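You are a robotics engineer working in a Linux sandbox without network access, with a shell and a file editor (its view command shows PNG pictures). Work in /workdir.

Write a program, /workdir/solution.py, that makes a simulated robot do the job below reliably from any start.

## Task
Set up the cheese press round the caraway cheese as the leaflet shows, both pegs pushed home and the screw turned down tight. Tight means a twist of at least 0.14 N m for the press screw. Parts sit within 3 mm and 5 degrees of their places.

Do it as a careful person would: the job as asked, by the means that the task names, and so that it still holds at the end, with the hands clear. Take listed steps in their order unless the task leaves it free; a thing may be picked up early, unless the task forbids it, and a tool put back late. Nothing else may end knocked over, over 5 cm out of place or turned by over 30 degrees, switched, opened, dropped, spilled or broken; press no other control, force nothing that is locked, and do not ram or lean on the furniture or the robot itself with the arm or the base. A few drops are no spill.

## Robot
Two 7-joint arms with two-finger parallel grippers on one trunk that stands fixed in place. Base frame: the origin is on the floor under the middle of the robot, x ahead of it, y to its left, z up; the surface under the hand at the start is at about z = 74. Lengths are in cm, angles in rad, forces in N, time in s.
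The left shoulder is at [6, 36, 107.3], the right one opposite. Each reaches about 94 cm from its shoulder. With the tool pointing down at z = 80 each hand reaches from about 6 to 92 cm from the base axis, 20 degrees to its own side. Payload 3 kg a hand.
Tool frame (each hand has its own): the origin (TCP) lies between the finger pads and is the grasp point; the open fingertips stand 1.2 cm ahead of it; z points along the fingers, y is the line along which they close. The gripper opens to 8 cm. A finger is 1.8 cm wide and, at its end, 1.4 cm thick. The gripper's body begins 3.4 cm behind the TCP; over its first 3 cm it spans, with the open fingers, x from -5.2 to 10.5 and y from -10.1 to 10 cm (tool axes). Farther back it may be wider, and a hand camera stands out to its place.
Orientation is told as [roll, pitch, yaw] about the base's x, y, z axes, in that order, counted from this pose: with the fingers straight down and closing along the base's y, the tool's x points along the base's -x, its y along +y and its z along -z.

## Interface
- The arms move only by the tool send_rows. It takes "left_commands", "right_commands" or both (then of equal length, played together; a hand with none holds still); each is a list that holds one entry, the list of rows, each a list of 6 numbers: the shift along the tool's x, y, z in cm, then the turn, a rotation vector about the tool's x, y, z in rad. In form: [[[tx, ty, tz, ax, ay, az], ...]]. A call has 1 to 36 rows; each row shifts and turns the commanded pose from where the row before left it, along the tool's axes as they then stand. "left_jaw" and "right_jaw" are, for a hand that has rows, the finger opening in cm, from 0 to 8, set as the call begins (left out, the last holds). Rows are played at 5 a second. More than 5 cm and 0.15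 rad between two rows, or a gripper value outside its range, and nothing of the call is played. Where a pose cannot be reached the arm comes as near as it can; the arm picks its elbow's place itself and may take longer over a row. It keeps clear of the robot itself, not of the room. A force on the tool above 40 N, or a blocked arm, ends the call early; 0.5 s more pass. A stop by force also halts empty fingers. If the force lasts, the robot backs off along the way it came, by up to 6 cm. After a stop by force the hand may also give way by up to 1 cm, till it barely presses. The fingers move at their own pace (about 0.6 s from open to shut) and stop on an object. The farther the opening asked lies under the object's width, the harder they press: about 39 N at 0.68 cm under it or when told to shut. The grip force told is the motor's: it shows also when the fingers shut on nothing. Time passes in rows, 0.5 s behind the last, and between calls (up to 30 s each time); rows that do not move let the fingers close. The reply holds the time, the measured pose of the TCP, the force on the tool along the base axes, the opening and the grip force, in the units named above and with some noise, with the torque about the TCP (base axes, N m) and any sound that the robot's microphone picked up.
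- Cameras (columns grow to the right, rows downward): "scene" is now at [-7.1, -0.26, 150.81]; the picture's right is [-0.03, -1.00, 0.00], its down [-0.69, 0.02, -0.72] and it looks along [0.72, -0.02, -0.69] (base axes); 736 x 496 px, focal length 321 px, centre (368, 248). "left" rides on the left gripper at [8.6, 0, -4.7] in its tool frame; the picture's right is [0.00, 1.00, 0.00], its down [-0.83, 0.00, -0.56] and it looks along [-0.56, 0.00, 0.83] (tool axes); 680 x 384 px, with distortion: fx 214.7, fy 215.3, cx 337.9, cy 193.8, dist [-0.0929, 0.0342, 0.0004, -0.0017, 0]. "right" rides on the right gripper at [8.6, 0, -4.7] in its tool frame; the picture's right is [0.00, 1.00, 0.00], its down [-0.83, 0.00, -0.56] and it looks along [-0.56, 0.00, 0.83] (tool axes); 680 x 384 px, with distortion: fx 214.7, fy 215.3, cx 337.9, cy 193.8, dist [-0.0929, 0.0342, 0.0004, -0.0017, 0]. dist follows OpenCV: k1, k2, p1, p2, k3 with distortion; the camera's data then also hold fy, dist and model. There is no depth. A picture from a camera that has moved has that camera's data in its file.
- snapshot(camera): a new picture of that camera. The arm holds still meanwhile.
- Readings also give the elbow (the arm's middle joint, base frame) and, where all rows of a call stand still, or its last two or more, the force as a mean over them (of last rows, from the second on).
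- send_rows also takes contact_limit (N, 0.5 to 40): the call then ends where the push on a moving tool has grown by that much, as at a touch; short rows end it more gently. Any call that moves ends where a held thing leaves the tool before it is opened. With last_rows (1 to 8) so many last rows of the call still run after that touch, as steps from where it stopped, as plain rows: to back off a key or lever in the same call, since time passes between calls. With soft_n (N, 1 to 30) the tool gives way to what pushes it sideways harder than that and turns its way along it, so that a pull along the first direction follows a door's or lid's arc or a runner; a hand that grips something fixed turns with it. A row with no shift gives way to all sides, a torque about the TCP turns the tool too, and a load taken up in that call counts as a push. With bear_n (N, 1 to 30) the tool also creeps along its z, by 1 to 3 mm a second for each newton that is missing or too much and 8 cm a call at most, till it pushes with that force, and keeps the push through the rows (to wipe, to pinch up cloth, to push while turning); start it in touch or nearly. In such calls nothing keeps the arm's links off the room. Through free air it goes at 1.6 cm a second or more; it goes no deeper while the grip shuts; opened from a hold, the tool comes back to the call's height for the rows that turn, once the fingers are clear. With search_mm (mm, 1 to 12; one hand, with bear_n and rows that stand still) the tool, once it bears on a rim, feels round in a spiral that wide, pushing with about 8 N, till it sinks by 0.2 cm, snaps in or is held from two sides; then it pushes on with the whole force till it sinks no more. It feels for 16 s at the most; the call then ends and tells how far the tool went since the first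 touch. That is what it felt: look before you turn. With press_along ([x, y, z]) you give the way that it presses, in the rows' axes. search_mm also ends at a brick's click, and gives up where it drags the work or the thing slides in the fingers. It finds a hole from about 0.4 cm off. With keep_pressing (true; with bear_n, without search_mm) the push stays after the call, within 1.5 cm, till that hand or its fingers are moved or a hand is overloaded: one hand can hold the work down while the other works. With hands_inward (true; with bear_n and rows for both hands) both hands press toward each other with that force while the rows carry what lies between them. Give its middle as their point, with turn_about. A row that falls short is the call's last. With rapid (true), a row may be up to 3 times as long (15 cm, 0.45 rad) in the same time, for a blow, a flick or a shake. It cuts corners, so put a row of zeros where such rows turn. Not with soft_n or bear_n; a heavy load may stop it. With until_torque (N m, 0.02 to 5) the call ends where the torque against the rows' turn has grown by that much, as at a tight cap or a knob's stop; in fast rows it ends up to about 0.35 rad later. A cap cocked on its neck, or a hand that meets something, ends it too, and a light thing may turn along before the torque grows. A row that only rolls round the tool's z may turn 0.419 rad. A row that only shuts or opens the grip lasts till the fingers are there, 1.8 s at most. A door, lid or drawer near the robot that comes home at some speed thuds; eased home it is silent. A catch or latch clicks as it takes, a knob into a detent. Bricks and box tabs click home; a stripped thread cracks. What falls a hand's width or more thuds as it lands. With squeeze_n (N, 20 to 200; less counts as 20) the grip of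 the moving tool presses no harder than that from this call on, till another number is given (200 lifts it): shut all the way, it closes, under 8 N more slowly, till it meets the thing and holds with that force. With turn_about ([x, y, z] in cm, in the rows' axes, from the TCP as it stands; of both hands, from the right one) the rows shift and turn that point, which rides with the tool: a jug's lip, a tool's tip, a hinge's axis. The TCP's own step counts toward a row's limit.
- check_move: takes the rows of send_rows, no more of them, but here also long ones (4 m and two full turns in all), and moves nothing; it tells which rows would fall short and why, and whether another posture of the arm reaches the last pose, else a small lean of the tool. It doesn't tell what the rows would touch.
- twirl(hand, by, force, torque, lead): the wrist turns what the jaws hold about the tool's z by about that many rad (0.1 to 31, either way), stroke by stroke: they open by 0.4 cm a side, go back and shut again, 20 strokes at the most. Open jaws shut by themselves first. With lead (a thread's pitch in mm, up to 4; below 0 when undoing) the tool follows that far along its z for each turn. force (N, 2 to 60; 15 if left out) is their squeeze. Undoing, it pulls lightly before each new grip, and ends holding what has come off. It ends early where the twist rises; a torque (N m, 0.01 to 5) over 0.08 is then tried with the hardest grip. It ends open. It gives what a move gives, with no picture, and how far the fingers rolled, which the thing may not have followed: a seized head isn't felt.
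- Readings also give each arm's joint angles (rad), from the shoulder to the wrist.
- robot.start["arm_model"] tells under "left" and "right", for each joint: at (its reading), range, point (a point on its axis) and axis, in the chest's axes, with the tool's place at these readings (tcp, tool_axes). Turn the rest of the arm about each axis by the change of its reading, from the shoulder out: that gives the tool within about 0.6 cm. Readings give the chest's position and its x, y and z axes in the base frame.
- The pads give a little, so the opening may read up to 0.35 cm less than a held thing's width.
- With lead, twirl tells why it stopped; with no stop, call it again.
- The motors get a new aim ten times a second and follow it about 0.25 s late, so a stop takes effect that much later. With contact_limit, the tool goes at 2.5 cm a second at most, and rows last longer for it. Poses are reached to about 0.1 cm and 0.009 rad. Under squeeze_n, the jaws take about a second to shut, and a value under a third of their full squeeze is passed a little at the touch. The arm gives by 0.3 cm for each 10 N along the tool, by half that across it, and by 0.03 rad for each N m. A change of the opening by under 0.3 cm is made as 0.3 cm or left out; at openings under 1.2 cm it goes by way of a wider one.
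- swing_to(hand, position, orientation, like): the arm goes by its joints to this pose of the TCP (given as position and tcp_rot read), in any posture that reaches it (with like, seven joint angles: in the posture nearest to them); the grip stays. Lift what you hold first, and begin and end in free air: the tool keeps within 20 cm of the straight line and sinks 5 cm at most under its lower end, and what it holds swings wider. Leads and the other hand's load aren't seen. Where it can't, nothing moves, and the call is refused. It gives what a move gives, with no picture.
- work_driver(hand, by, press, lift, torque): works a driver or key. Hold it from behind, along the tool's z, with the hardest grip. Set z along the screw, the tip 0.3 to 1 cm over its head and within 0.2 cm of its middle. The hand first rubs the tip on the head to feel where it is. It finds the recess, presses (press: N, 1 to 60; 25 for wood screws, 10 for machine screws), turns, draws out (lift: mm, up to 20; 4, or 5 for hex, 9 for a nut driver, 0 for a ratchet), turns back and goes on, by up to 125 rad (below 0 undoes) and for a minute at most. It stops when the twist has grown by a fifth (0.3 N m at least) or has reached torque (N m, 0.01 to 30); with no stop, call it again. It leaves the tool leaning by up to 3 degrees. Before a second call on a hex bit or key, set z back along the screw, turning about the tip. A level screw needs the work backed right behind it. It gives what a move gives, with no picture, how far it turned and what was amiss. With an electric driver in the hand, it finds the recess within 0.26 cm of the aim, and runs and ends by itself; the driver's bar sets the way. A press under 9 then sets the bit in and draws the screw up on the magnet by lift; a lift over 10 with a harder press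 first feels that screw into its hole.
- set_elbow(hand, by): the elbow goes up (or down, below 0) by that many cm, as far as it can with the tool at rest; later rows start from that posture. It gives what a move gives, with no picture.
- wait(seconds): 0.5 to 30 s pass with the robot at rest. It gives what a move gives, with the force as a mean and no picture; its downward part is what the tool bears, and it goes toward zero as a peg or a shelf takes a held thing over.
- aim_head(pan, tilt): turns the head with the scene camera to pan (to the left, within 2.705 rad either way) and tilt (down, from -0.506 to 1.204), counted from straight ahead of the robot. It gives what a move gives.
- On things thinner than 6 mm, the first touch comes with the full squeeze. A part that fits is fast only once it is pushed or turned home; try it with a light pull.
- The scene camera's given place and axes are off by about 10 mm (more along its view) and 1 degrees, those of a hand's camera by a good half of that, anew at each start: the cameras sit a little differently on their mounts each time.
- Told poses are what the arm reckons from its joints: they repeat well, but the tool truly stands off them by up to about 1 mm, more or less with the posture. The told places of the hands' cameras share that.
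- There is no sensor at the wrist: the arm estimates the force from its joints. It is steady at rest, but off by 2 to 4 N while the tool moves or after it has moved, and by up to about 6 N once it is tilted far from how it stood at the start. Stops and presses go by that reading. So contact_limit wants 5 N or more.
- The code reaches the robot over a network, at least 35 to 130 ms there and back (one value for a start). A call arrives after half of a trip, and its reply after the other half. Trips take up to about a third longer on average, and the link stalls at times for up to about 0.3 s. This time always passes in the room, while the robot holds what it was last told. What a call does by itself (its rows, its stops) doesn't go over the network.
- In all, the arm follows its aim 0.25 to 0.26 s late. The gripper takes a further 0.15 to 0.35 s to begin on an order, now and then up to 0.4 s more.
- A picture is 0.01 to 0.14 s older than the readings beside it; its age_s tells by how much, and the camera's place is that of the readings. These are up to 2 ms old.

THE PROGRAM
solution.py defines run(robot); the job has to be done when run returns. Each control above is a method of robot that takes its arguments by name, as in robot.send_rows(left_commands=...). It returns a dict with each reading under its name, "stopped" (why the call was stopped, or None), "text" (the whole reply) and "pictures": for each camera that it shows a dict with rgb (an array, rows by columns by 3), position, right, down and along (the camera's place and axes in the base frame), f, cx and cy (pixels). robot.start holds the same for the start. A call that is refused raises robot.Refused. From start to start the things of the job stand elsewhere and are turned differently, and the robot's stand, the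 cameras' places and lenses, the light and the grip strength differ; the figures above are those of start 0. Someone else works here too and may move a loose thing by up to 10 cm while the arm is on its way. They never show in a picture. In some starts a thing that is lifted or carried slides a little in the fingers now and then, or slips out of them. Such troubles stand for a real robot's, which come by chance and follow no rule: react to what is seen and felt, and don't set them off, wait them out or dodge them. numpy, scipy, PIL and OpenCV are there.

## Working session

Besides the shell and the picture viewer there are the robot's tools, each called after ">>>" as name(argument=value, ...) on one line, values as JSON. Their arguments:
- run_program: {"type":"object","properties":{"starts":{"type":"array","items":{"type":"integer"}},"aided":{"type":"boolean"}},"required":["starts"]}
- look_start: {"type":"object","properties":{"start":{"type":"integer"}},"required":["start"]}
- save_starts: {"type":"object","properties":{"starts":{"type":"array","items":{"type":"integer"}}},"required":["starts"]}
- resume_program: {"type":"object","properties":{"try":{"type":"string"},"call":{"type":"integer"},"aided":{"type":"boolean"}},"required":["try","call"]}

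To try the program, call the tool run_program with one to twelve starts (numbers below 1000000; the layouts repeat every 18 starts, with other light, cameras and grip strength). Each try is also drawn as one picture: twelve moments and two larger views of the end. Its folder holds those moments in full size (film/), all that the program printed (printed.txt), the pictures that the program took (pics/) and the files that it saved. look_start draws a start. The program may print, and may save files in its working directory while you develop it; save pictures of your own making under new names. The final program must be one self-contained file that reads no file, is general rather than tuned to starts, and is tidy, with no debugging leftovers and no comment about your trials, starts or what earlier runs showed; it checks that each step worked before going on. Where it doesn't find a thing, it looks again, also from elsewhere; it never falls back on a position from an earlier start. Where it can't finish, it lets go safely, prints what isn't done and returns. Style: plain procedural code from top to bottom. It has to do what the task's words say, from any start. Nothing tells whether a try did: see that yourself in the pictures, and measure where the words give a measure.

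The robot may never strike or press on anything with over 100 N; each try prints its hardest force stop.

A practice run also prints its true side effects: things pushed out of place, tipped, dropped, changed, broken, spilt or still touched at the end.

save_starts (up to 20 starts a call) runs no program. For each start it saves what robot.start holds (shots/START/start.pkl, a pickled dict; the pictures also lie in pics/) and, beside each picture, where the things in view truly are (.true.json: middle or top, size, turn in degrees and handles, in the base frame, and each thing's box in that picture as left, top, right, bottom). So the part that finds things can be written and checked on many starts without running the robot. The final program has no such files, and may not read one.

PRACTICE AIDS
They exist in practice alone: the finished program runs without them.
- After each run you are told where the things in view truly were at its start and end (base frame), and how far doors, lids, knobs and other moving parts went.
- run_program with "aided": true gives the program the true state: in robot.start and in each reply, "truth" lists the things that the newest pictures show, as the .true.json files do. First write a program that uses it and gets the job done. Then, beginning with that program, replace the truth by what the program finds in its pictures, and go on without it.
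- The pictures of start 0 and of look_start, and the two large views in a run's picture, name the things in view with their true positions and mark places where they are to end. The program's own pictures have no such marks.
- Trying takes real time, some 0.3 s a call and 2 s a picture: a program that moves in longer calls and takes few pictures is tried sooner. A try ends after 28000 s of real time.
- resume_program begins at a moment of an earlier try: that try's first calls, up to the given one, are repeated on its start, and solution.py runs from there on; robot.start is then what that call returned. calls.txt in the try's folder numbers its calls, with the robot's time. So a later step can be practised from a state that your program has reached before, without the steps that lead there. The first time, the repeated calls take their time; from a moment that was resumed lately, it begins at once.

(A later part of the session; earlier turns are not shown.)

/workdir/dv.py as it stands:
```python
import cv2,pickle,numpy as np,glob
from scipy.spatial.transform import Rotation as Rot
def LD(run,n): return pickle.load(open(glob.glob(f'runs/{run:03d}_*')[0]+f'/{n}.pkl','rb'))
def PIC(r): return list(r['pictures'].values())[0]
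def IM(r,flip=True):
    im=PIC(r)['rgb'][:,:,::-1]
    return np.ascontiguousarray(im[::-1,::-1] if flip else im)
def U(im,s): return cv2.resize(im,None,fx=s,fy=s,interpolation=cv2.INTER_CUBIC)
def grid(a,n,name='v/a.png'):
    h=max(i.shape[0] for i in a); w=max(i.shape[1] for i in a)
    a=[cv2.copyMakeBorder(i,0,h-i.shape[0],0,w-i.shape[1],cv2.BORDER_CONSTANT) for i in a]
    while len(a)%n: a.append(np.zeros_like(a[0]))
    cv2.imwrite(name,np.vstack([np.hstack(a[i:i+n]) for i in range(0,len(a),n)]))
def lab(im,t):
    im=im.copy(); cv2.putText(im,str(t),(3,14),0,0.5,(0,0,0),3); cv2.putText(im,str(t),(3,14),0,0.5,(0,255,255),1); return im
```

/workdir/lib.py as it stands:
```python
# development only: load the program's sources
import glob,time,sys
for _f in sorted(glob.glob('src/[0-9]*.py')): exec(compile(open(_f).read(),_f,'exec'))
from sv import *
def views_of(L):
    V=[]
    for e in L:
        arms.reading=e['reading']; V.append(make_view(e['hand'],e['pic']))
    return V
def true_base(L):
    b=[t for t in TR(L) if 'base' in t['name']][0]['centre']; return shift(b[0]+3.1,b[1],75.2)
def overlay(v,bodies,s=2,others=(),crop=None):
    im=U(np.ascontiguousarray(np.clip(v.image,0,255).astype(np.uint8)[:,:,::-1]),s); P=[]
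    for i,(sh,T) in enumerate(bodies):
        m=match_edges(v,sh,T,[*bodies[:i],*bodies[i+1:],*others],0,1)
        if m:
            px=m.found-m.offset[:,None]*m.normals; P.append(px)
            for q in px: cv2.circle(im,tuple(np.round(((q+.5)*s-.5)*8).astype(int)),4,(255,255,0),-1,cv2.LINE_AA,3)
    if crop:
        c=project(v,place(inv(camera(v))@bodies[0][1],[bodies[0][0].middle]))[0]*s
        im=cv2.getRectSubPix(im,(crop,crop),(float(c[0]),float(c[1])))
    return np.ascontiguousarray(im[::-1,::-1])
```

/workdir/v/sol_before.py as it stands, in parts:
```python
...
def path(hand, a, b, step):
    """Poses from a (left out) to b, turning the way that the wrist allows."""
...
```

View /workdir/runs/055_start153/film.png

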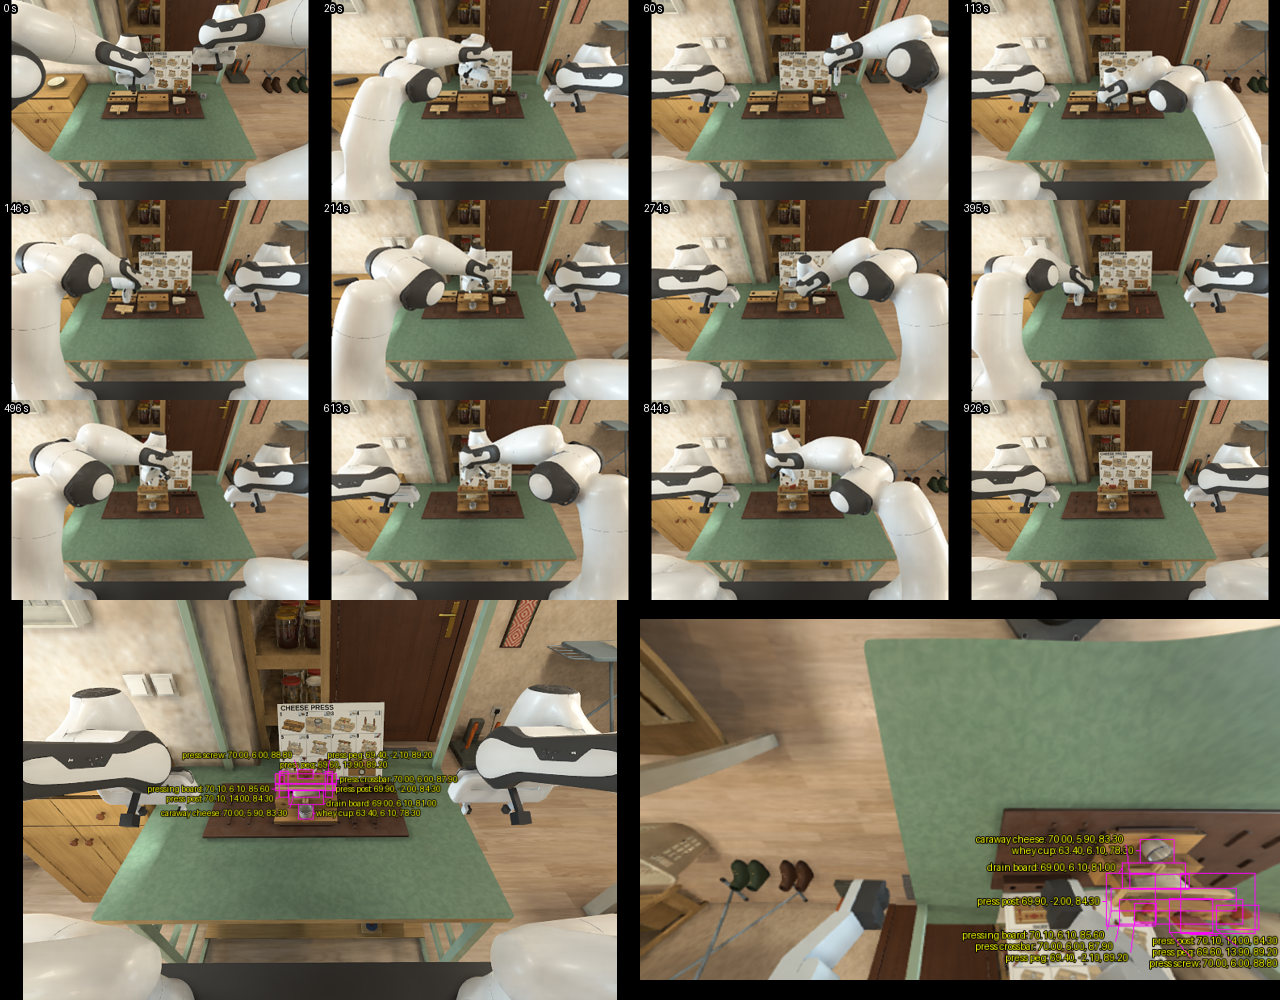

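```bash
cd /workdir && sed -n 1130,1571p solution.py
```

```text
        view = measure_hold(hold)
        T = drift(view, hold.thing, view.tool @ hold.pose) @ goal @ inv(hold.pose)
        ends = hold.thing.kind.shape.corners
        error = norm(place(frame(way_out) @ T @ hold.pose, ends) - place(view.tool @ hold.pose, ends), axis=1).max()
        if error < 0.3:
            break
        go(hold.hand, frame(way_out) @ T, step=0.5, contact_limit=10)
    return T


def push(hand, T, axis, force=TOUCH):
    """Go along the axis to the pose and a little beyond, till the part bears. The result is how far it stays short."""
    short = (tool(hand) - T)[:3, 3] @ axis
    move(hand, frame((short - 0.2) * axis) @ T, frame(-0.25 * axis) @ T, step=0.25, contact_limit=force)
    return (tool(hand) - T)[:3, 3] @ axis


def insert(hold, goal, way_out):
    """Lower the held part into its seat, aiming anew and feeling for the hole where it catches."""
    hand, axis = hold.hand, unit(way_out)
    for attempt in range(4):
        T = line_up(hold, goal, way_out)
        short = push(hand, T, axis)
        if short > 0.25 and attempt and still_held(hold):
            send(hand, [[0.0] * 6] * 3, bear_n=10, search_mm=3, press_along=(-axis @ T[:3, :3]).tolist())
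            T = frame((T - tool(hand))[:3, 3] @ axis * axis) @ tool(hand)
            short = push(hand, T, axis, 10)
        if not still_held(hold):
            raise Mishap(f"the {hold.thing.name} slipped out")
        if short <= 0.25:
            return
        go(hand, frame(way_out - short * axis) @ tool(hand), step=0.5)
    raise Mishap(f"the {hold.thing.name} does not go in")


def hole_of(post, bar, hold, axis):
    """Where the post's hole is, though the held peg may be pushing post and crossbar away along the axis."""
    view, hole = snapshot(hold.hand), place(post.pose, HOLE)
    pair, peg = joined([body(post), body(bar)]), (PEG, view.tool @ hold.pose)
    starts = [frame(y * np.cross(Z, axis) - x * axis) for x in np.arange(-0.4, 1.3, 0.2) for y in (-0.2, 0, 0.2)]
    best = best_of([fit_near(pair, T, view, [peg], (0.15, 0.15, 0.04, 0.004, 0.015, 0.01), frame(hole)) for T in starts])
    if best.support < 0.8 * SURE:
        raise Mishap("the post can't be made out")
    return place(best.pose, hole)


def thread_peg(hold, goal, way_out, post, bar):
    """Slide the held peg over the crossbar into the post. The press would tip before a catch could be felt,
    so it is watched instead. A peg that is too low catches on the crossbar, and one too high later, on the post."""
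    hand, axis, raised = hold.hand, unit(way_out), 0.0
    across = np.cross(Z, axis)
    for _ in range(5):
        T, hole = line_up(hold, goal, way_out), hole_of(post, bar, hold, axis)
        T = frame((hole - place(T, hold.pose[:3, 3])) @ across * across + raised * Z) @ T
        go(hand, frame(way_out) @ T, step=0.25)
        for short in (3.85, 3.3, 2.7, 2.1, 1.5):
            go(hand, frame(short * axis) @ T, step=0.25)
            if (hole - hole_of(post, bar, hold, axis)) @ axis > 0.3:
                raised += 0.15 if short > 3 else -0.1
                break
        else:
            go(hand, frame(-0.15 * axis) @ T, step=0.25)
            return
        go(hand, frame(way_out) @ T, step=0.25)
    raise Mishap("the peg does not go in")


def release(hold):
    hand, thing, world.hold = hold.hand, hold.thing, None
    thing.pose = tool(hand) @ hold.pose
    set_jaws(hand, widest_opening(thing, tool(hand), hold.width + 0.1))
    move(hand, tool(hand) @ shift(z=-STAND_OFF), step=0.5, contact_limit=10)


# ---------------------------------------------------------------- the leaflet's steps

POINTING_BACK = turn(Y, -np.pi / 2)
# How far off, across and in angle, a part may be for a push to seat it.
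PUSHABLE = {"peg": (0.6, 0.25), "screw": (0.9, 0.5), "cheese": (0.8, 0.2)}


def make_steps():
    """Each step has a part, its seat in the base's frame, how deep it goes in, and the points that guide it."""
    def step(name, seat, depth, *guides):
        return Record(name=name, seat=seat, depth=depth, guides=guides, thing=None, begun=False)

    left, right = (step("post", shift(0, y, 2.7), 2.5) for y in (8, -8))
    bar = step("crossbar", shift(z=11.8), 3.7, (left, HOLE), (right, HOLE))
    return [step("cup", shift(-6.73, 0, 1.62), 0.5), step("drain board", shift(z=5.2), 0.8), left, right,
            step("cheese", shift(z=6.4), 0.2), step("pressing board", shift(z=9.8), 5.7, (left, HOLE), (right, HOLE)), bar,
            step("peg", shift(2.48, 8, 14.05) @ POINTING_BACK, 4.4, (left, HOLE)),
            step("peg", shift(2.62, -8, 14.05) @ POINTING_BACK, 4.4, (right, HOLE)),
            step("screw", shift(z=12.2) @ turn(Z, np.pi / 2), 1.4, (bar, BORE))]


def seat_of(step):
    """Where the step's part belongs, given how the parts that guide it stand."""
    base = world.base.pose
    if not step.guides:
        return base @ step.seat
    errors = np.array([place(inv(base) @ guide.thing.pose, point) - place(guide.seat, point)
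                       for guide, point in step.guides])
    return base @ shift(*errors.mean(0)[:2]) @ turn(Z, (errors[-1, 0] - errors[0, 0]) / 16) @ step.seat


def misfit(step):
    """How the part lies off its seat: across the way in, along it, and in angle."""
    kind, T = step.thing.kind, inv(seat_of(step)) @ step.thing.pose
    offset = place(T, kind.shape.middle) - min((place(S, kind.shape.middle) for S in kind.turns),
                                               key=lambda p: norm(p - place(T, kind.shape.middle)))
    spin = 0 if step.name in ("cup", "peg", "screw") else min(angle_between((T @ S)[:3, 0], X) for S in kind.turns)
    return norm(offset[:2]), offset[2], max(spin, angle_between(T[:3, 2], Z))


def seated(step):
    if step.thing is None or not step.thing.sure:
        return False
    across, along, angle = misfit(step)
    return (across < 0.25 and abs(along) < (0.2 if step.name == "peg" else 0.27)
            and angle < (0.15 if step.name == "screw" else 0.065))


def near_seat(step, most_across, most_angle):
    across, along, angle = misfit(step)
    return across < most_across and angle < most_angle and -0.5 < along < step.depth


def inspect(hand, steps):
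    """Look at the press from three sides and measure anew its frame and the parts of these steps. The rest ride along."""
    in_seats = {step: inv(seat_of(step)) @ step.thing.pose for step in world.steps if step.begun}
    top = max(place(thing.pose, thing.kind.middle)[2] for thing in press_parts())
    target = np.r_[world.base.pose[:2, 3], top] - X
    ahead = heading(world.base.pose[:3, 0]) - heading(target - SHOULDER[hand])
    views = look(hand, target, [(ahead + a, lean) for a, lean in ((-0.8, 0.7), (0, 1.0), (0.8, 0.7))], 19)
    world.base.pose = refitted(world.base.kind, world.base.pose, views, bodies(world.base)).pose
    for step in world.steps:
        if step in steps or step.begun and step.name in ("post", "crossbar"):
            thing, seat, others = step.thing, seat_of(step), bodies(step.thing)
            home = refitted(thing.kind, seat, views, others)
            starts = [thing.pose, *(seat @ shift(z=out) for out in np.arange(0.4, step.depth, 0.4))]
            other = best_of([refitted(thing.kind, T, views, others) for T in starts if home.support < 0.9])
            best = other if other.support > home.support + 0.08 else home
            thing.pose, thing.sure = best.pose, best.support > 0.9 * SURE
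        elif step.begun:
            step.thing.pose = seat_of(step) @ in_seats[step]


def look_again(step):
    """Have the nearer hand look at a part in the press that is in doubt."""
    if step.begun and not step.thing.sure:
        inspect(nearer_hand(place(step.thing.pose, step.thing.kind.middle)), [step])


def set_down(hold):
    """Lay a held part on the table."""
    hand, thing = hold.hand, hold.thing
    stops = rest_stops(thing, [Record(pose=inv(hold.pose), width=hold.width, outline=PALM.corners)])
    options = sorted((option for stop in stops for option in zip(stop.cost[HANDS.index(hand), 0], stop.tools[0])),
                     key=lambda option: option[0])
    roomy = (T for cost, T in options if np.isfinite(cost) and room_for(thing, T, hold.width + PLAYS[-1], 2 * Z) > 0.05)
    as_held = frame(free_spot(thing) + 13 * Z, tool(hand)[:3, :3])
    with suppress(Mishap):
        travel(hand, shift(z=2) @ next(roomy, as_held), hold=hold)
    move(hand, shift(z=TABLE_TOP - tool(hand)[2, 3]) @ tool(hand), step=0.3, contact_limit=TOUCH)
    release(hold)


def recover():
    """After a mishap: put down what is held, and draw back."""
    hold, world.hold = world.hold, None
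    call("wait", seconds=1.5)
    if hold and still_held(hold):
        set_down(hold)
    elif hold:
        hold.thing.pose = tool(hold.hand) @ hold.pose
    for hand in HANDS:
        if gap(hand_at(tool(hand), opening(hand)), bodies()) < 1.5:
            set_jaws(hand, max(opening(hand) + 0.6, 2))
            move(hand, tool(hand) @ shift(z=-4), step=0.5, contact_limit=10)


def push_home(step):
    """Straighten a part that is in its seat, and push it down unless it is a peg. The result is the hand that did it."""
    thing, seat, along = step.thing, seat_of(step), max(misfit(step)[1], 0)
    carry = plan_carry(thing, 0 * Z, seat, 0 * Z)
    if carry is None:
        raise Mishap(f"there is no way to grip the {thing.name}")
    approach(thing, carry)
    seen = drift(snapshot(carry.hand), thing, thing.pose)
    thing.pose = seen @ thing.pose
    hold, world.hold = grasp(thing, carry), None
    T = likest(thing.kind, seen @ seat, tool(hold.hand) @ hold.pose) @ inv(hold.pose)
    move(hold.hand, frame(along * seat[:3, 2]) @ T, step=0.25, contact_limit=10)
    if step.name != "peg":
        push(hold.hand, T, Z)
    release(hold)
    return hold.hand


def nudge_peg(step):
    """Push a peg that is in its hole home, with the side of the shut fingers. The result is the hand that did it."""
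    seat = seat_of(step)
    hand, out = nearer_hand(seat[:3, 3]), frame((misfit(step)[1] + 1.2) * seat[:3, 2])
    home = frame(place(seat, 6.88 * Z) + 0.3 * Z, world.base.pose[:3, :3]) @ DOWN
    travel(hand, shift(z=STAND_OFF) @ out @ home, 0)
    home = drift(snapshot(hand), step.thing, step.thing.pose) @ home
    go(hand, out @ home, step=0.5, contact_limit=10)
    go(hand, home, out @ home, step=0.2)
    return hand


def carry_over(step):
    """Take the step's part to its seat, or to a rest on the way there. The result is the hand that did it."""
    thing, seat = step.thing, seat_of(step)
    way_out = (step.depth + 0.7) * seat[:3, 2]
    way_up = way_out if near_seat(step, 1.5, 0.6) else LIFT
    carry = plan_carry(thing, way_up, seat, way_out)
    if carry is None:
        raise Mishap(f"there is no way to grip the {thing.name}")
    thing.failed.append(carry.grip.pose)
    approach(thing, carry)
    confirm(thing, carry.hand)
    hold, step.begun = grasp(thing, carry), False
    go(hold.hand, frame(way_up) @ tool(hold.hand), step=0.7)
    measure_hold(hold)
    if norm(place(hold.pose, carry.grip.pose[:3, 3])) > MOST_SLIDE:
        push(hold.hand, thing.pose @ inv(hold.pose), unit(way_up))
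        release(hold)
        raise Mishap(f"the {thing.name} slid in the fingers and was put back")
    travel(hold.hand, frame(carry.way_out) @ carry.goal @ inv(hold.pose), hold=hold)
    if step.name == "peg" and carry.final:
        bar = next(other.thing for other in world.steps if other.name == "crossbar")
        thread_peg(hold, carry.goal, way_out, step.guides[0][0].thing, bar)
    elif step.name == "screw" and carry.final:  # it drops the last bit: held in its thread, it would prise the frame
        insert(hold, shift(z=0.7) @ carry.goal, way_out - 0.7 * Z)
    else:
        insert(hold, carry.goal, carry.way_out)
    release(hold)
    thing.failed.pop()
    step.begun, thing.sure = carry.final, False
    return hold.hand


def advance(step):
    """Bring the step's part nearer to its seat. True if it is there."""
    thing = step.thing
    look_again(step)
    if not thing.sure:
        find(thing)
    in_seat = near_seat(step, *PUSHABLE.get(step.name, (0.3, 0.15)))
    if in_seat and step.name == "screw":  # its thread takes at any angle, and from then on it must not be lifted
        step.seat = step.seat @ turn(Z, heading((inv(seat_of(step)) @ thing.pose)[:3, 0]))
    across, along, _ = misfit(step)
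    if seated(step) and {"cheese": across, "peg": along}.get(step.name, 0) < 0.11 + 0.04 * step.tries:
        return True
    for guide, _ in step.guides:
        if not near_seat(guide, 0.7, 0.2):
            complete(guide)
    hand = (carry_over if not in_seat else nudge_peg if step.name == "peg" and along > 0.11 else push_home)(step)
    if step.begun:
        step.tries += 1
        inspect(hand, [step])
    return False


def complete(step):
    """Do one step of the leaflet, unless it is done."""
    if step.thing is None:
        taken = [other.thing for other in world.steps]
        spare = [thing for thing in world.things if thing.name == step.name and thing not in taken]
        step.thing = max(spare, key=lambda thing: -np.inf if thing.pose is None else thing.pose[1, 3])
    mishaps, lost, step.tries = 0, False, 0
    for _ in range(11):
        try:
            if lost:
                lost = False
                find_loose_things(look_all_over())
            if advance(step):
                step.begun = True
                return
        except Mishap as mishap:
            print(f"{step.name}: {mishap}")
            mishaps += 1
            step.thing.sure, lost = False, mishaps % 3 == 0
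            recover()
    raise Stuck(f"the {step.name} could not be fitted")


# ---------------------------------------------------------------- turning the screw

HANDLE_GRIP, HANDLE_CLEAR, MOST_SPIN = shift(z=4.7) @ DOWN, 6.2, 2.6
PITCH, THREAD_ANGLE, LAST_BIT = 0.2, 12 * np.pi, 0.5
TIGHT_TWIST, STEEP_RISE, MOST_TWIST, FRAME_GIVE = 0.55, 0.27, 0.95, 0.1


def wrist_twist(hand):
    return arms.reading[hand + "_wrist_torque"][2]


def roll(hand, angle, row, **options):
    count = int(np.ceil(abs(angle) / row))
    return send(hand, [[0, 0, 0, 0, 0, angle / count]] * count, **options)


def spin_room(hand):
    """How far the wrist can still roll, back and on."""
    return spin_of(hand, tool(hand)) - MID_SPIN[hand] + np.array([-MOST_SPIN, MOST_SPIN])


def handle_pose(step, hand, direction):
    """Of the two grips on the screw's handle, the one that leaves the wrist more room to turn it."""
    options = [world.bench @ step.seat @ S @ HANDLE_GRIP for S in HALF_TURN]
    return max((T for T in options if abs(spin_of(hand, T) - MID_SPIN[hand]) < MOST_SPIN),
               key=lambda T: np.sign(direction) * spin_of(hand, T))


def over_screw(step, hand, direction):
    travel(hand, handle_pose(step, hand, direction) @ shift(z=-STAND_OFF), HANDLE_CLEAR)
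    return drift(snapshot(hand), step.thing, step.thing.pose)


def bear(hand, depth):
    T = tool(hand)
    way = 0.2 * unit((SHOULDER[hand] - T[:3, 3]) * [1, 1, 0]) - Z
    send(hand, [[*(depth / 4 * way @ T[:3, :3]), 0, 0, 0]] * 4)


def take_handle(hand, T, depth):
    """Grip the handle and bear down on it: otherwise the posts rock, and that shakes the pegs out.

    The arm gives outward under that load, which would shove the press, so it draws inward as much."""
    back = spin_of(hand, tool(hand)) - spin_of(hand, T)
    if abs(back) > 0.2:
        roll(hand, back, 0.35)
    go(hand, T, step=0.5, contact_limit=10)
    set_jaws(hand, 0, squeeze_n=200)
    if abs(opening(hand) - 1.3) > 0.4:
        raise Mishap("the fingers did not close on the screw's handle")
    spin = spin_of(hand, tool(hand))
    bear(hand, depth)
    return spin


def leave_handle(step, hand, spin):
    """Let go, and note how far the screw has gone since the wrist stood at this spin."""
    turned = spin - spin_of(hand, tool(hand))
    step.seat = step.seat @ shift(z=-turned * PITCH / (2 * np.pi)) @ turn(Z, -turned)
    step.thing.pose, step.angle_left = seat_of(step), step.angle_left - turned
    set_jaws(hand, HANDLE_CLEAR)


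def wind(step, hand):
    """Turn the screw, stroke by stroke, till only the last bit is left. The result is the wrist's twist after each."""
    aim, twists, stopped = over_screw(step, hand, step.angle_left - LAST_BIT), [], False
    while abs(angle := step.angle_left - LAST_BIT) > 0.1 and not stopped:
        spin = take_handle(hand, aim @ handle_pose(step, hand, angle), 0.5)
        stroke = np.clip(angle, *np.clip(spin_room(hand), -np.pi, np.pi))
        stopped = roll(hand, stroke, abs(stroke) / 9.5, until_torque=0.8)["stopped"]
        twists.append(wrist_twist(hand))
        leave_handle(step, hand, spin)
    move(hand, tool(hand) @ shift(z=-STAND_OFF), step=0.5, contact_limit=10)
    return twists


def nip_up(step, hand, idle):
    """Turn the screw in small steps till the wrist's twist rises steeply, well over the idle one. True if it did.

    The frame twists with it, and is eased back before the fingers open."""
    aim, twists, tight = over_screw(step, hand, 1), [0.0] * 10, False
    for _ in range(4):
        spin = take_handle(hand, aim @ handle_pose(step, hand, 1), 1.0)
        while not tight and spin_room(hand)[1] > 0:
            roll(hand, 0.02, 0.01)
            twists.append(wrist_twist(hand) - idle)
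            steep = twists[-1] - np.median(twists[-11:-4]) > STEEP_RISE
            tight = twists[-1] > (TIGHT_TWIST if steep else MOST_TWIST) or opening(hand) > 1.6
        roll(hand, -FRAME_GIVE, 0.01)
        bear(hand, -0.5)
        leave_handle(step, hand, spin)
        if tight:
            print(f"screw: turned down with a twist of {twists[-1]:.2f} N m")
            step.angle_left = 0.0
            break
    move(hand, tool(hand) @ shift(z=-STAND_OFF), step=0.5, contact_limit=10)
    return tight


def tighten(step):
    """Run the screw down, see to the pegs, and tighten it; slacken it again if a peg creeps out. True if it is tight."""
    pegs = [other for other in world.steps if other.name == "peg"]
    hand = max(HANDS, key=lambda hand: stretch_left(hand, seat_of(step) @ HANDLE_GRIP))
    step.angle_left, idle, tight = THREAD_ANGLE, [], False
    for _ in range(5):
        try:
            tight = False
            idle += wind(step, hand)
            inspect(hand, [*pegs, step])
            high = misfit(step)[1]
            if step.thing.sure and high > 0.3:
                step.seat = step.seat @ shift(z=high)
                step.angle_left += np.pi * int(2 * high / PITCH - 1)
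                raise Mishap("the thread has not taken")
            for peg in pegs:
                complete(peg)
            tight = nip_up(step, hand, np.median(idle))
            inspect(hand, [other for other in world.steps if other.name != "pressing board"])
            for peg in pegs:
                look_again(peg)
            if tight and all(peg.thing.sure and misfit(peg)[1] < 0.2 for peg in pegs):
                break
        except Mishap as mishap:
            print(f"screw: {mishap}")
            recover()
    for peg in pegs:
        if not seated(peg):
            complete(peg)
    return tight


def run(robot):
    arms.robot, arms.reading = robot, robot.start
    arms.balance = {hand: 1.0 for hand in HANDS}
    arms.mount = {hand: MOUNT for hand in HANDS}
    world.things = [Record(name=name, kind=KINDS[name], pose=None, sure=False, failed=[])
                    for name in ("base", "leaflet", "pressing board", "crossbar", "drain board", "cheese",
                                 "post", "post", "cup", "screw", "peg", "peg")]
    world.base, world.steps, world.bench, world.hold = world.things[0], make_steps(), None, None
    tight = False
    try:
        survey()
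        for step in world.steps:
            complete(step)
        tight = tighten(world.steps[-1])
    except (Mishap, Stuck) as reason:
        print(f"Giving up: {reason}.")
    if world.bench is not None:
        recover()
        for hand in HANDS:
            with suppress(Mishap):
                travel(hand, PARKED[hand])
    undone = [f"{step.name} not in place" for step in world.steps if not seated(step)] + ["screw not tight"] * (not tight)
    print("Not done: " + ", ".join(undone) + "." if undone else "The press is set up and tight.")
```

```bash
cd /workdir && wc -l runs/054_start146/calls.txt && tail -150 runs/054_start146/calls.txt | cut -c1-170 | head -110; cat t_fin.py | head -60
```

```text
572 runs/054_start146/calls.txt
423 804.9 s send_rows
424 807.2 s send_rows
425 809.7 s send_rows
426 810.5 s send_rows
427 812.3 s send_rows
428 813.7 s send_rows
429 816.4 s send_rows
430 818.6 s send_rows
431 821.2 s send_rows
432 822.0 s send_rows
433 823.7 s send_rows
434 825.1 s send_rows
435 827.8 s send_rows
436 829.8 s send_rows
437 832.2 s send_rows
438 833.0 s send_rows
439 835.1 s send_rows
440 836.5 s send_rows
441 839.1 s send_rows
442 841.1 s send_rows
443 843.6 s send_rows
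444 844.4 s send_rows
445 846.2 s send_rows
446 847.6 s send_rows
447 850.3 s send_rows
448 852.5 s send_rows
449 854.9 s send_rows
450 855.8 s send_rows
451 857.4 s send_rows
452 858.8 s send_rows
453 861.4 s send_rows
454 863.7 s send_rows
455 866.1 s send_rows
456 866.9 s send_rows
457 868.5 s send_rows
458 869.9 s send_rows
459 872.5 s send_rows
460 874.6 s send_rows
461 877.0 s send_rows
462 877.8 s send_rows
463 879.5 s send_rows
464 880.9 s send_rows
465 883.5 s send_rows
466 885.5 s send_rows
467 888.0 s send_rows
468 888.8 s send_rows
469 890.6 s send_rows
470 892.0 s send_rows
471 894.8 s send_rows
472 896.6 s send_rows
473 899.2 s send_rows
474 900.0 s send_rows
475 901.6 s send_rows
476 903.0 s send_rows
477 905.9 s send_rows
478 907.9 s send_rows
479 910.3 s send_rows
480 911.3 s send_rows
481 913.0 s send_rows
482 914.4 s send_rows
483 917.0 s send_rows
484 919.2 s send_rows
485 921.6 s send_rows
486 922.5 s send_rows
487 924.3 s send_rows
488 925.7 s send_rows
489 928.3 s send_rows
490 930.2 s send_rows
491 933.2 s send_rows
492 934.7 s send_rows
493 934.9 s snapshot
494 936.9 s send_rows
495 937.0 s snapshot
496 939.0 s send_rows
497 939.2 s snapshot
498 945.0 s send_rows
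499 945.2 s snapshot
500 948.3 s send_rows
501 952.5 s send_rows
502 954.6 s send_rows
503 954.7 s snapshot
504 956.8 s send_rows
505 956.9 s snapshot
506 958.9 s send_rows
507 959.0 s snapshot
508 963.9 s send_rows
509 964.0 s snapshot
510 967.2 s send_rows
511 972.0 s send_rows
512 973.1 s send_rows
513 975.1 s send_rows
514 975.2 s snapshot
515 977.2 s send_rows
516 977.4 s snapshot
517 979.5 s send_rows
518 979.6 s snapshot
519 985.8 s send_rows
520 985.9 s snapshot
521 989.0 s send_rows
522 990.6 s send_rows
523 992.0 s send_rows
524 993.1 s send_rows
525 994.1 s send_rows
526 995.1 s send_rows
527 996.1 s send_rows
528 997.1 s send_rows
529 998.3 s send_rows
530 999.3 s send_rows
531 1000.3 s send_rows
532 1001.3 s send_rows
# rebuild the world from the pictures of a run of the final build
exec(open('lib.py').read())
import json,glob,os
from PIL import Image
def FV(run,name,width=8.0):
    j=json.load(open(f'runs/{run}/pics/{name}.json')); hand=name.split('_')[1]
    R=np.c_[j['right'],j['down'],j['along']]; T=twist(untwist(frame(j['position'],Rotation.from_matrix(R).as_matrix())@inv(MOUNT)))
    arms.reading={hand+'_position':T[:3,3],hand+'_tcp_rot':Rotation.from_matrix((T@DOWN)[:3,:3]).as_euler('xyz'),hand+'_width':width}
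    return make_view(hand,dict(j,rgb=np.array(Image.open(f'runs/{run}/pics/{name}.png').convert('RGB'))))
def REBUILD(run):
    f=f'v/state_{run}.pkl'
    world.things=[Record(name=n,kind=KINDS[n],pose=None,sure=False,failed=[]) for n in ("base","leaflet","pressing board","crossbar","drain board","cheese","post","post","cup","screw","peg","peg")]
    world.base,world.steps=world.things[0],make_steps(); arms.balance={h:1.0 for h in HANDS}
    if not os.path.exists(f):
        names=[os.path.basename(x)[:-4] for x in sorted(glob.glob(f'runs/{run}/pics/*t.png')) if '000_' not in x][:16]
        views=[FV(run,n) for n in names]
        assert find_base(views[:2]); assert find_base([v for v in views if norm(camera(v)[1,3]-world.bench[1,3])<20])
        balance_colours(views); find_loose_things(views)
        pickle.dump((arms.mount,arms.balance,world.bench,[t.pose for t in world.things]),open(f,'wb'))
    arms.mount,arms.balance,world.bench,P=pickle.load(open(f,'rb'))
    for t,T in zip(world.things,P): t.pose,t.sure=T,True
```

```bash
cd /workdir && ls start0/pics shots | head -40; python3 - <<'E'
import json,glob
f=sorted(glob.glob('shots/0/**/*.true.json',recursive=True))
print(f)
j=json.load(open(f[0]))
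print(json.dumps(j)[:2500])
E
ls v | grep -i leaf
```

```text
shots:
0
1
10
11
12
13
14
15
16
17
2
3
4
5
6
7
8
9

start0/pics:
000_left.json
000_left.png
000_right.json
000_right.png
000_scene.json
000_scene.png
['shots/0/pics/000_left.true.json', 'shots/0/pics/000_right.true.json', 'shots/0/pics/000_scene.true.json']
{"time_s": 0.0, "things": [{"name": "whey cup", "centre": [65.0, -28.0, 76.7], "size": [5.0, 5.0, 3.0], "yaw": -90.0, "tilt": 0, "foot_top_z": [75.2, 78.2], "box": [132, 201, 169, 229]}, {"name": "drain board", "centre": [56.4, 24.5, 76.6], "size": [12.4, 7.9, 1.2], "yaw": -90.0, "tilt": 0, "foot_top_z": [76.0, 77.2], "box": [396, 149, 478, 194]}, {"name": "press post", "centre": [73.0, -15.5, 81.7], "size": [2.4, 2.4, 12.8], "yaw": -90.0, "tilt": 0, "foot_top_z": [75.3, 88.1], "box": [201, 244, 232, 271]}, {"name": "press post", "centre": [73.0, -22.0, 81.7], "size": [2.4, 2.4, 12.8], "yaw": -90.0, "tilt": 0, "foot_top_z": [75.3, 88.1], "box": [156, 243, 203, 297]}, {"name": "caraway cheese", "centre": [65.0, -18.0, 76.9], "size": [9.3, 5.6, 3.4], "yaw": -90.0, "tilt": 0, "foot_top_z": [75.2, 78.6], "box": [173, 198, 230, 231]}, {"name": "pressing board", "centre": [73.5, 24.5, 76.6], "size": [20.8, 5.8, 1.2], "yaw": -90.0, "tilt": 0, "foot_top_z": [76.0, 77.2], "box": [367, 231, 470, 255]}, {"name": "press crossbar", "centre": [66.0, 24.5, 76.9], "size": [20.8, 3.6, 1.8], "yaw": -90.0, "tilt": 0, "foot_top_z": [76.0, 77.8], "box": [370, 207, 482, 228]}, {"name": "press peg", "centre": [55.5, -16.0, 76.8], "size": [1.4, 1.4, 6.0], "yaw": -90.0, "tilt": 90, "foot_top_z": [76.1, 77.5], "box": [179, 151, 200, 187]}, {"name": "press peg", "centre": [55.5, -23.0, 76.8], "size": [1.4, 1.4, 6.0], "yaw": -90.0, "tilt": 90, "foot_top_z": [76.1, 77.5], "box": [137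, 153, 161, 187]}, {"name": "press screw", "centre": [75.5, -38.1, 75.3], "size": [5.0, 2.4, 5.2], "yaw": 11.0, "tilt": 103, "foot_top_z": [73.5, 77.0], "box": [122, 236, 148, 254]}, {"name": "cheese press base", "centre": [61.9, 1.0, 78.2], "size": [22.0, 13.4, 6.0], "yaw": -90.0, "tilt": 0, "foot_top_z": [75.2, 81.2], "box": [227, 161, 363, 242]}, {"name": "dark work board", "centre": [64.0, 1.0, 75.9], "size": [70.0, 28.0, 3.8], "yaw": -90.0, "tilt": 0, "foot_top_z": [74.0, 77.8], "box": [73, 130, 512, 253]}]}
```

```bash
cd /workdir && ls runs/054_start146/pics/*.png | tail -32 | xargs -n1 basename | tr '\n' ' '; echo; ls runs/054_start144/pics/*.png | tail -28 | xargs -n1 basename | tr '\n' ' '; echo; grep -n snapshot runs/054_start146/calls.txt | tail -30 | cut -d: -f2 | tr '\n' ';'
```

```text
409_right.png 415_right.png 420_right.png 422_right.png 424_right.png 427_left.png 429_left.png 431_left.png 434_left.png 436_left.png 438_left.png 440_left.png 442_left.png 450_left.png 453_left.png 456_left.png 459_left.png 542_left.png 544_left.png 546_left.png 548_left.png 552_left.png 554_left.png 556_left.png 558_left.png 564_left.png 566_left.png 568_left.png 570_left.png 616_left.png 618_left.png 620_left.png 
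262_right.png 263_right.png 266_right.png 268_right.png 270_right.png 272_right.png 274_right.png 280_right.png 282_right.png 284_right.png 287_right.png 291_right.png 295_right.png 301_right.png 303_right.png 305_right.png 308_left.png 387_left.png 389_left.png 391_left.png 394_right.png 399_right.png 401_right.png 403_right.png 407_left.png 446_left.png 448_left.png 450_left.png 
376 712.6 s snapshot;378 714.9 s snapshot;380 717.0 s snapshot;383 728.1 s snapshot;385 730.4 s snapshot;387 732.8 s snapshot;389 740.5 s snapshot;391 743.2 s snapshot;393 745.8 s snapshot;395 748.6 s snapshot;397 757.6 s snapshot;405 771.5 s snapshot;408 774.5 s snapshot;411 777.9 s snapshot;413 784.8 s snapshot;493 934.9 s snapshot;495 937.0 s snapshot;497 939.2 s snapshot;499 945.2 s snapshot;503 954.7 s snapshot;505 956.9 s snapshot;507 959.0 s snapshot;509 964.0 s snapshot;514 975.2 s snapshot;516 977.4 s snapshot;518 979.6 s snapshot;520 985.9 s snapshot;565 1041.3 s snapshot;567 1043.5 s snapshot;569 1045.7 s snapshot;
```

```bash
cd /workdir && python3 - <<'E'
from PIL import Image, ImageDraw
names=[('054_start146',n) for n in ('440_left','442_left','450_left','453_left','456_left','459_left','544_left','618_left')]+[('054_start144','448_left')]
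W=Image.new('RGB',(3*510,3*288))
for i,(r,n) in enumerate(names):
    im=Image.open(f'runs/{r}/pics/{n}.png').convert('RGB').resize((510,288)); ImageDraw.Draw(im).text((4,4),r+' '+n,fill='yellow'); W.paste(im,((i%3)*510,(i//3)*288))
W.save('v/screw_angle.png')
E
```

```text
(no output)
```

View /workdir/v/screw_angle.png

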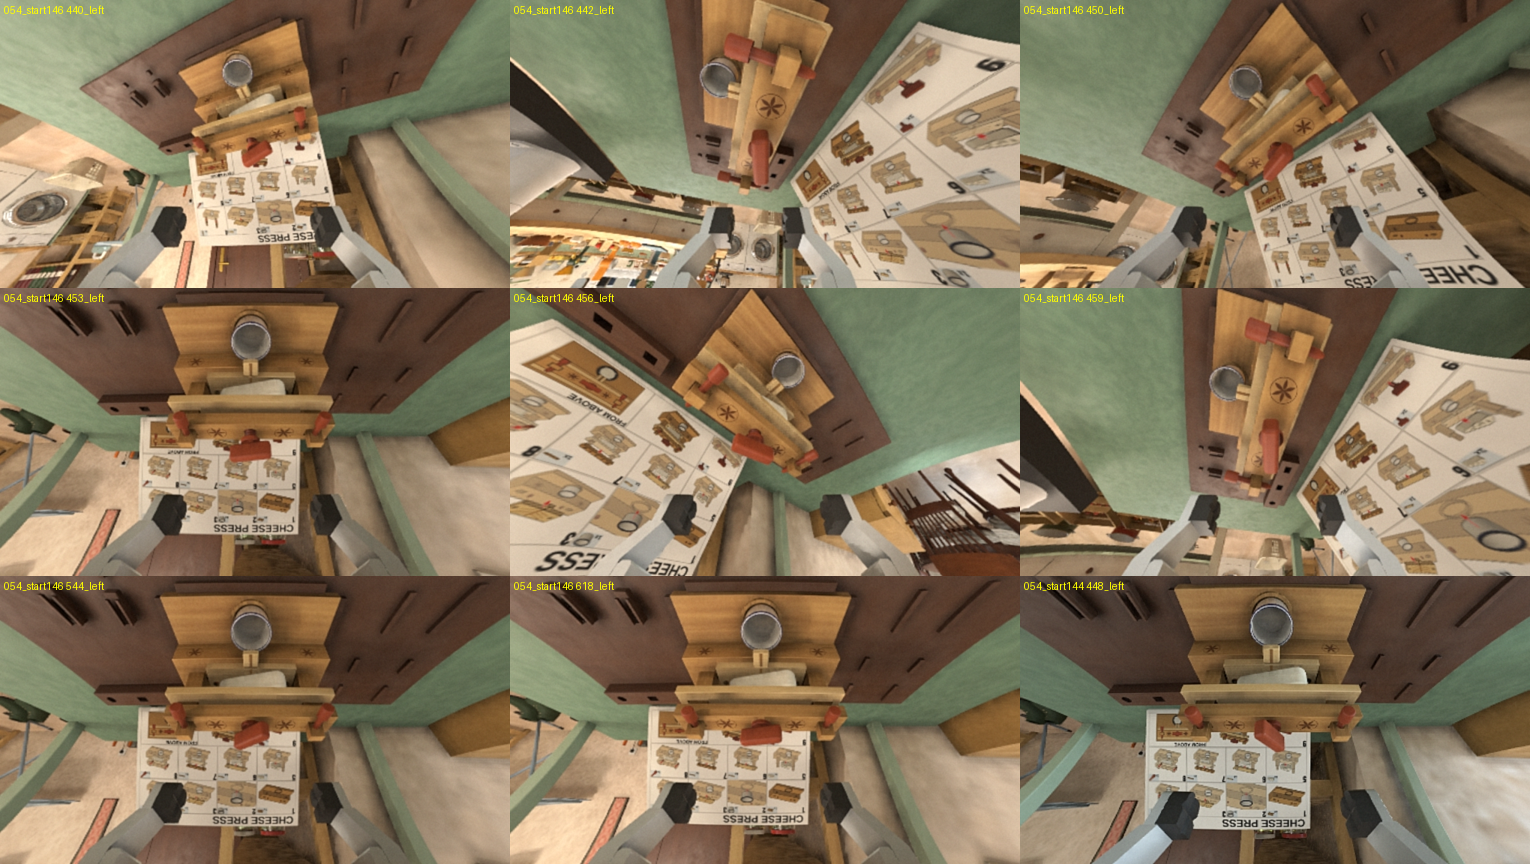

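```bash
cd /workdir && ls runs/054_start146/pics/*.png | tail -45 | head -22 | xargs -n1 basename | tr '\n' ' '; echo; sed -n 352,398p runs/054_start146/calls.txt | tr '\n' ';'; python3 - <<'E'
from PIL import Image, ImageDraw
import glob,os
fs=sorted(glob.glob('runs/054_start146/pics/*t.png'))
i=[k for k,f in enumerate(fs) if '442_' in f][0]
fs=fs[i-12:i]
W=Image.new('RGB',(3*510,4*288))
for i,f in enumerate(fs):
    im=Image.open(f).convert('RGB').resize((510,288)); ImageDraw.Draw(im).text((4,4),os.path.basename(f),fill='yellow'); W.paste(im,((i%3)*510,(i//3)*288))
W.save('v/screw_angle2.png')
E
cat lib.py | head -30; cat sv.py | head -30; ls v/*.pkl | head -40
```

```text
370_left.png 374_left.png 378_left.png 379_left.png 382_left.png 384_left.png 386_left.png 388_left.png 390_left.png 396_left.png 399_left.png 402_left.png 405_right.png 409_right.png 415_right.png 420_right.png 422_right.png 424_right.png 427_left.png 429_left.png 431_left.png 434_left.png 
352 665.5 s send_rows;353 665.6 s snapshot;354 667.7 s send_rows;355 668.6 s set_elbow;356 668.7 s snapshot;357 670.9 s send_rows;358 672.5 s set_elbow;359 672.6 s snapshot;360 679.7 s send_rows;361 683.8 s send_rows;362 683.9 s snapshot;363 687.1 s send_rows;364 688.5 s send_rows;365 690.4 s send_rows;366 690.5 s snapshot;367 693.1 s send_rows;368 697.6 s send_rows;369 698.7 s set_elbow;370 700.7 s send_rows;371 700.8 s snapshot;372 703.5 s send_rows;373 704.7 s send_rows;374 707.9 s send_rows;375 712.5 s send_rows;376 712.6 s snapshot;377 714.8 s send_rows;378 714.9 s snapshot;379 716.9 s send_rows;380 717.0 s snapshot;381 724.0 s send_rows;382 728.0 s send_rows;383 728.1 s snapshot;384 730.3 s send_rows;385 730.4 s snapshot;386 732.6 s send_rows;387 732.8 s snapshot;388 740.4 s send_rows;389 740.5 s snapshot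;390 743.1 s send_rows;391 743.2 s snapshot;392 745.7 s send_rows;393 745.8 s snapshot;394 748.5 s send_rows;395 748.6 s snapshot;396 757.5 s send_rows;397 757.6 s snapshot;398 760.9 s send_rows;# development only: load the program's sources
import glob,time,sys
for _f in sorted(glob.glob('src/[0-9]*.py')): exec(compile(open(_f).read(),_f,'exec'))
from sv import *
def views_of(L):
    V=[]
    for e in L:
        arms.reading=e['reading']; V.append(make_view(e['hand'],e['pic']))
    return V
def true_base(L):
    b=[t for t in TR(L) if 'base' in t['name']][0]['centre']; return shift(b[0]+3.1,b[1],75.2)
def overlay(v,bodies,s=2,others=(),crop=None):
    im=U(np.ascontiguousarray(np.clip(v.image,0,255).astype(np.uint8)[:,:,::-1]),s); P=[]
    for i,(sh,T) in enumerate(bodies):
        m=match_edges(v,sh,T,[*bodies[:i],*bodies[i+1:],*others],0,1)
        if m:
            px=m.found-m.offset[:,None]*m.normals; P.append(px)
            for q in px: cv2.circle(im,tuple(np.round(((q+.5)*s-.5)*8).astype(int)),4,(255,255,0),-1,cv2.LINE_AA,3)
    if crop:
        c=project(v,place(inv(camera(v))@bodies[0][1],[bodies[0][0].middle]))[0]*s
        im=cv2.getRectSubPix(im,(crop,crop),(float(c[0]),float(c[1])))
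    return np.ascontiguousarray(im[::-1,::-1])
# development only: load the recorded surveys
import pickle,glob,cv2,numpy as np
from dv import U,grid,lab
def SV(s):
    L=pickle.load(open(glob.glob(f'runs/01[23]_start{s}/survey.pkl')[0],'rb'))
    for e in L: e['pic']['rgb']=cv2.imdecode(e['pic']['png'],1)
    return L
def TR(L):
    d={}
    for e in L:
        for t in e['truth']: d[(t['name'],tuple(t['centre']))]=t
    return list(d.values())
def show(rgb): return np.ascontiguousarray(rgb[::-1,::-1,::-1])
v/cal.pkl
v/cams.pkl
v/col.pkl
v/ov.pkl
v/p134.pkl
v/pad.pkl
v/pyaw034.pkl
v/pyaw036.pkl
v/res.pkl
v/res0.pkl
v/res1.pkl
v/res10.pkl
v/res11.pkl
v/res12.pkl
v/res13.pkl
v/res14.pkl
v/res15.pkl
v/res16.pkl
v/res17.pkl
v/res2.pkl
v/res3.pkl
v/res4.pkl
v/res5.pkl
v/res6.pkl
v/res7.pkl
v/res8.pkl
v/res9.pkl
v/state_045_start134.pkl
v/state_051_start143.pkl
v/sv25.pkl
```

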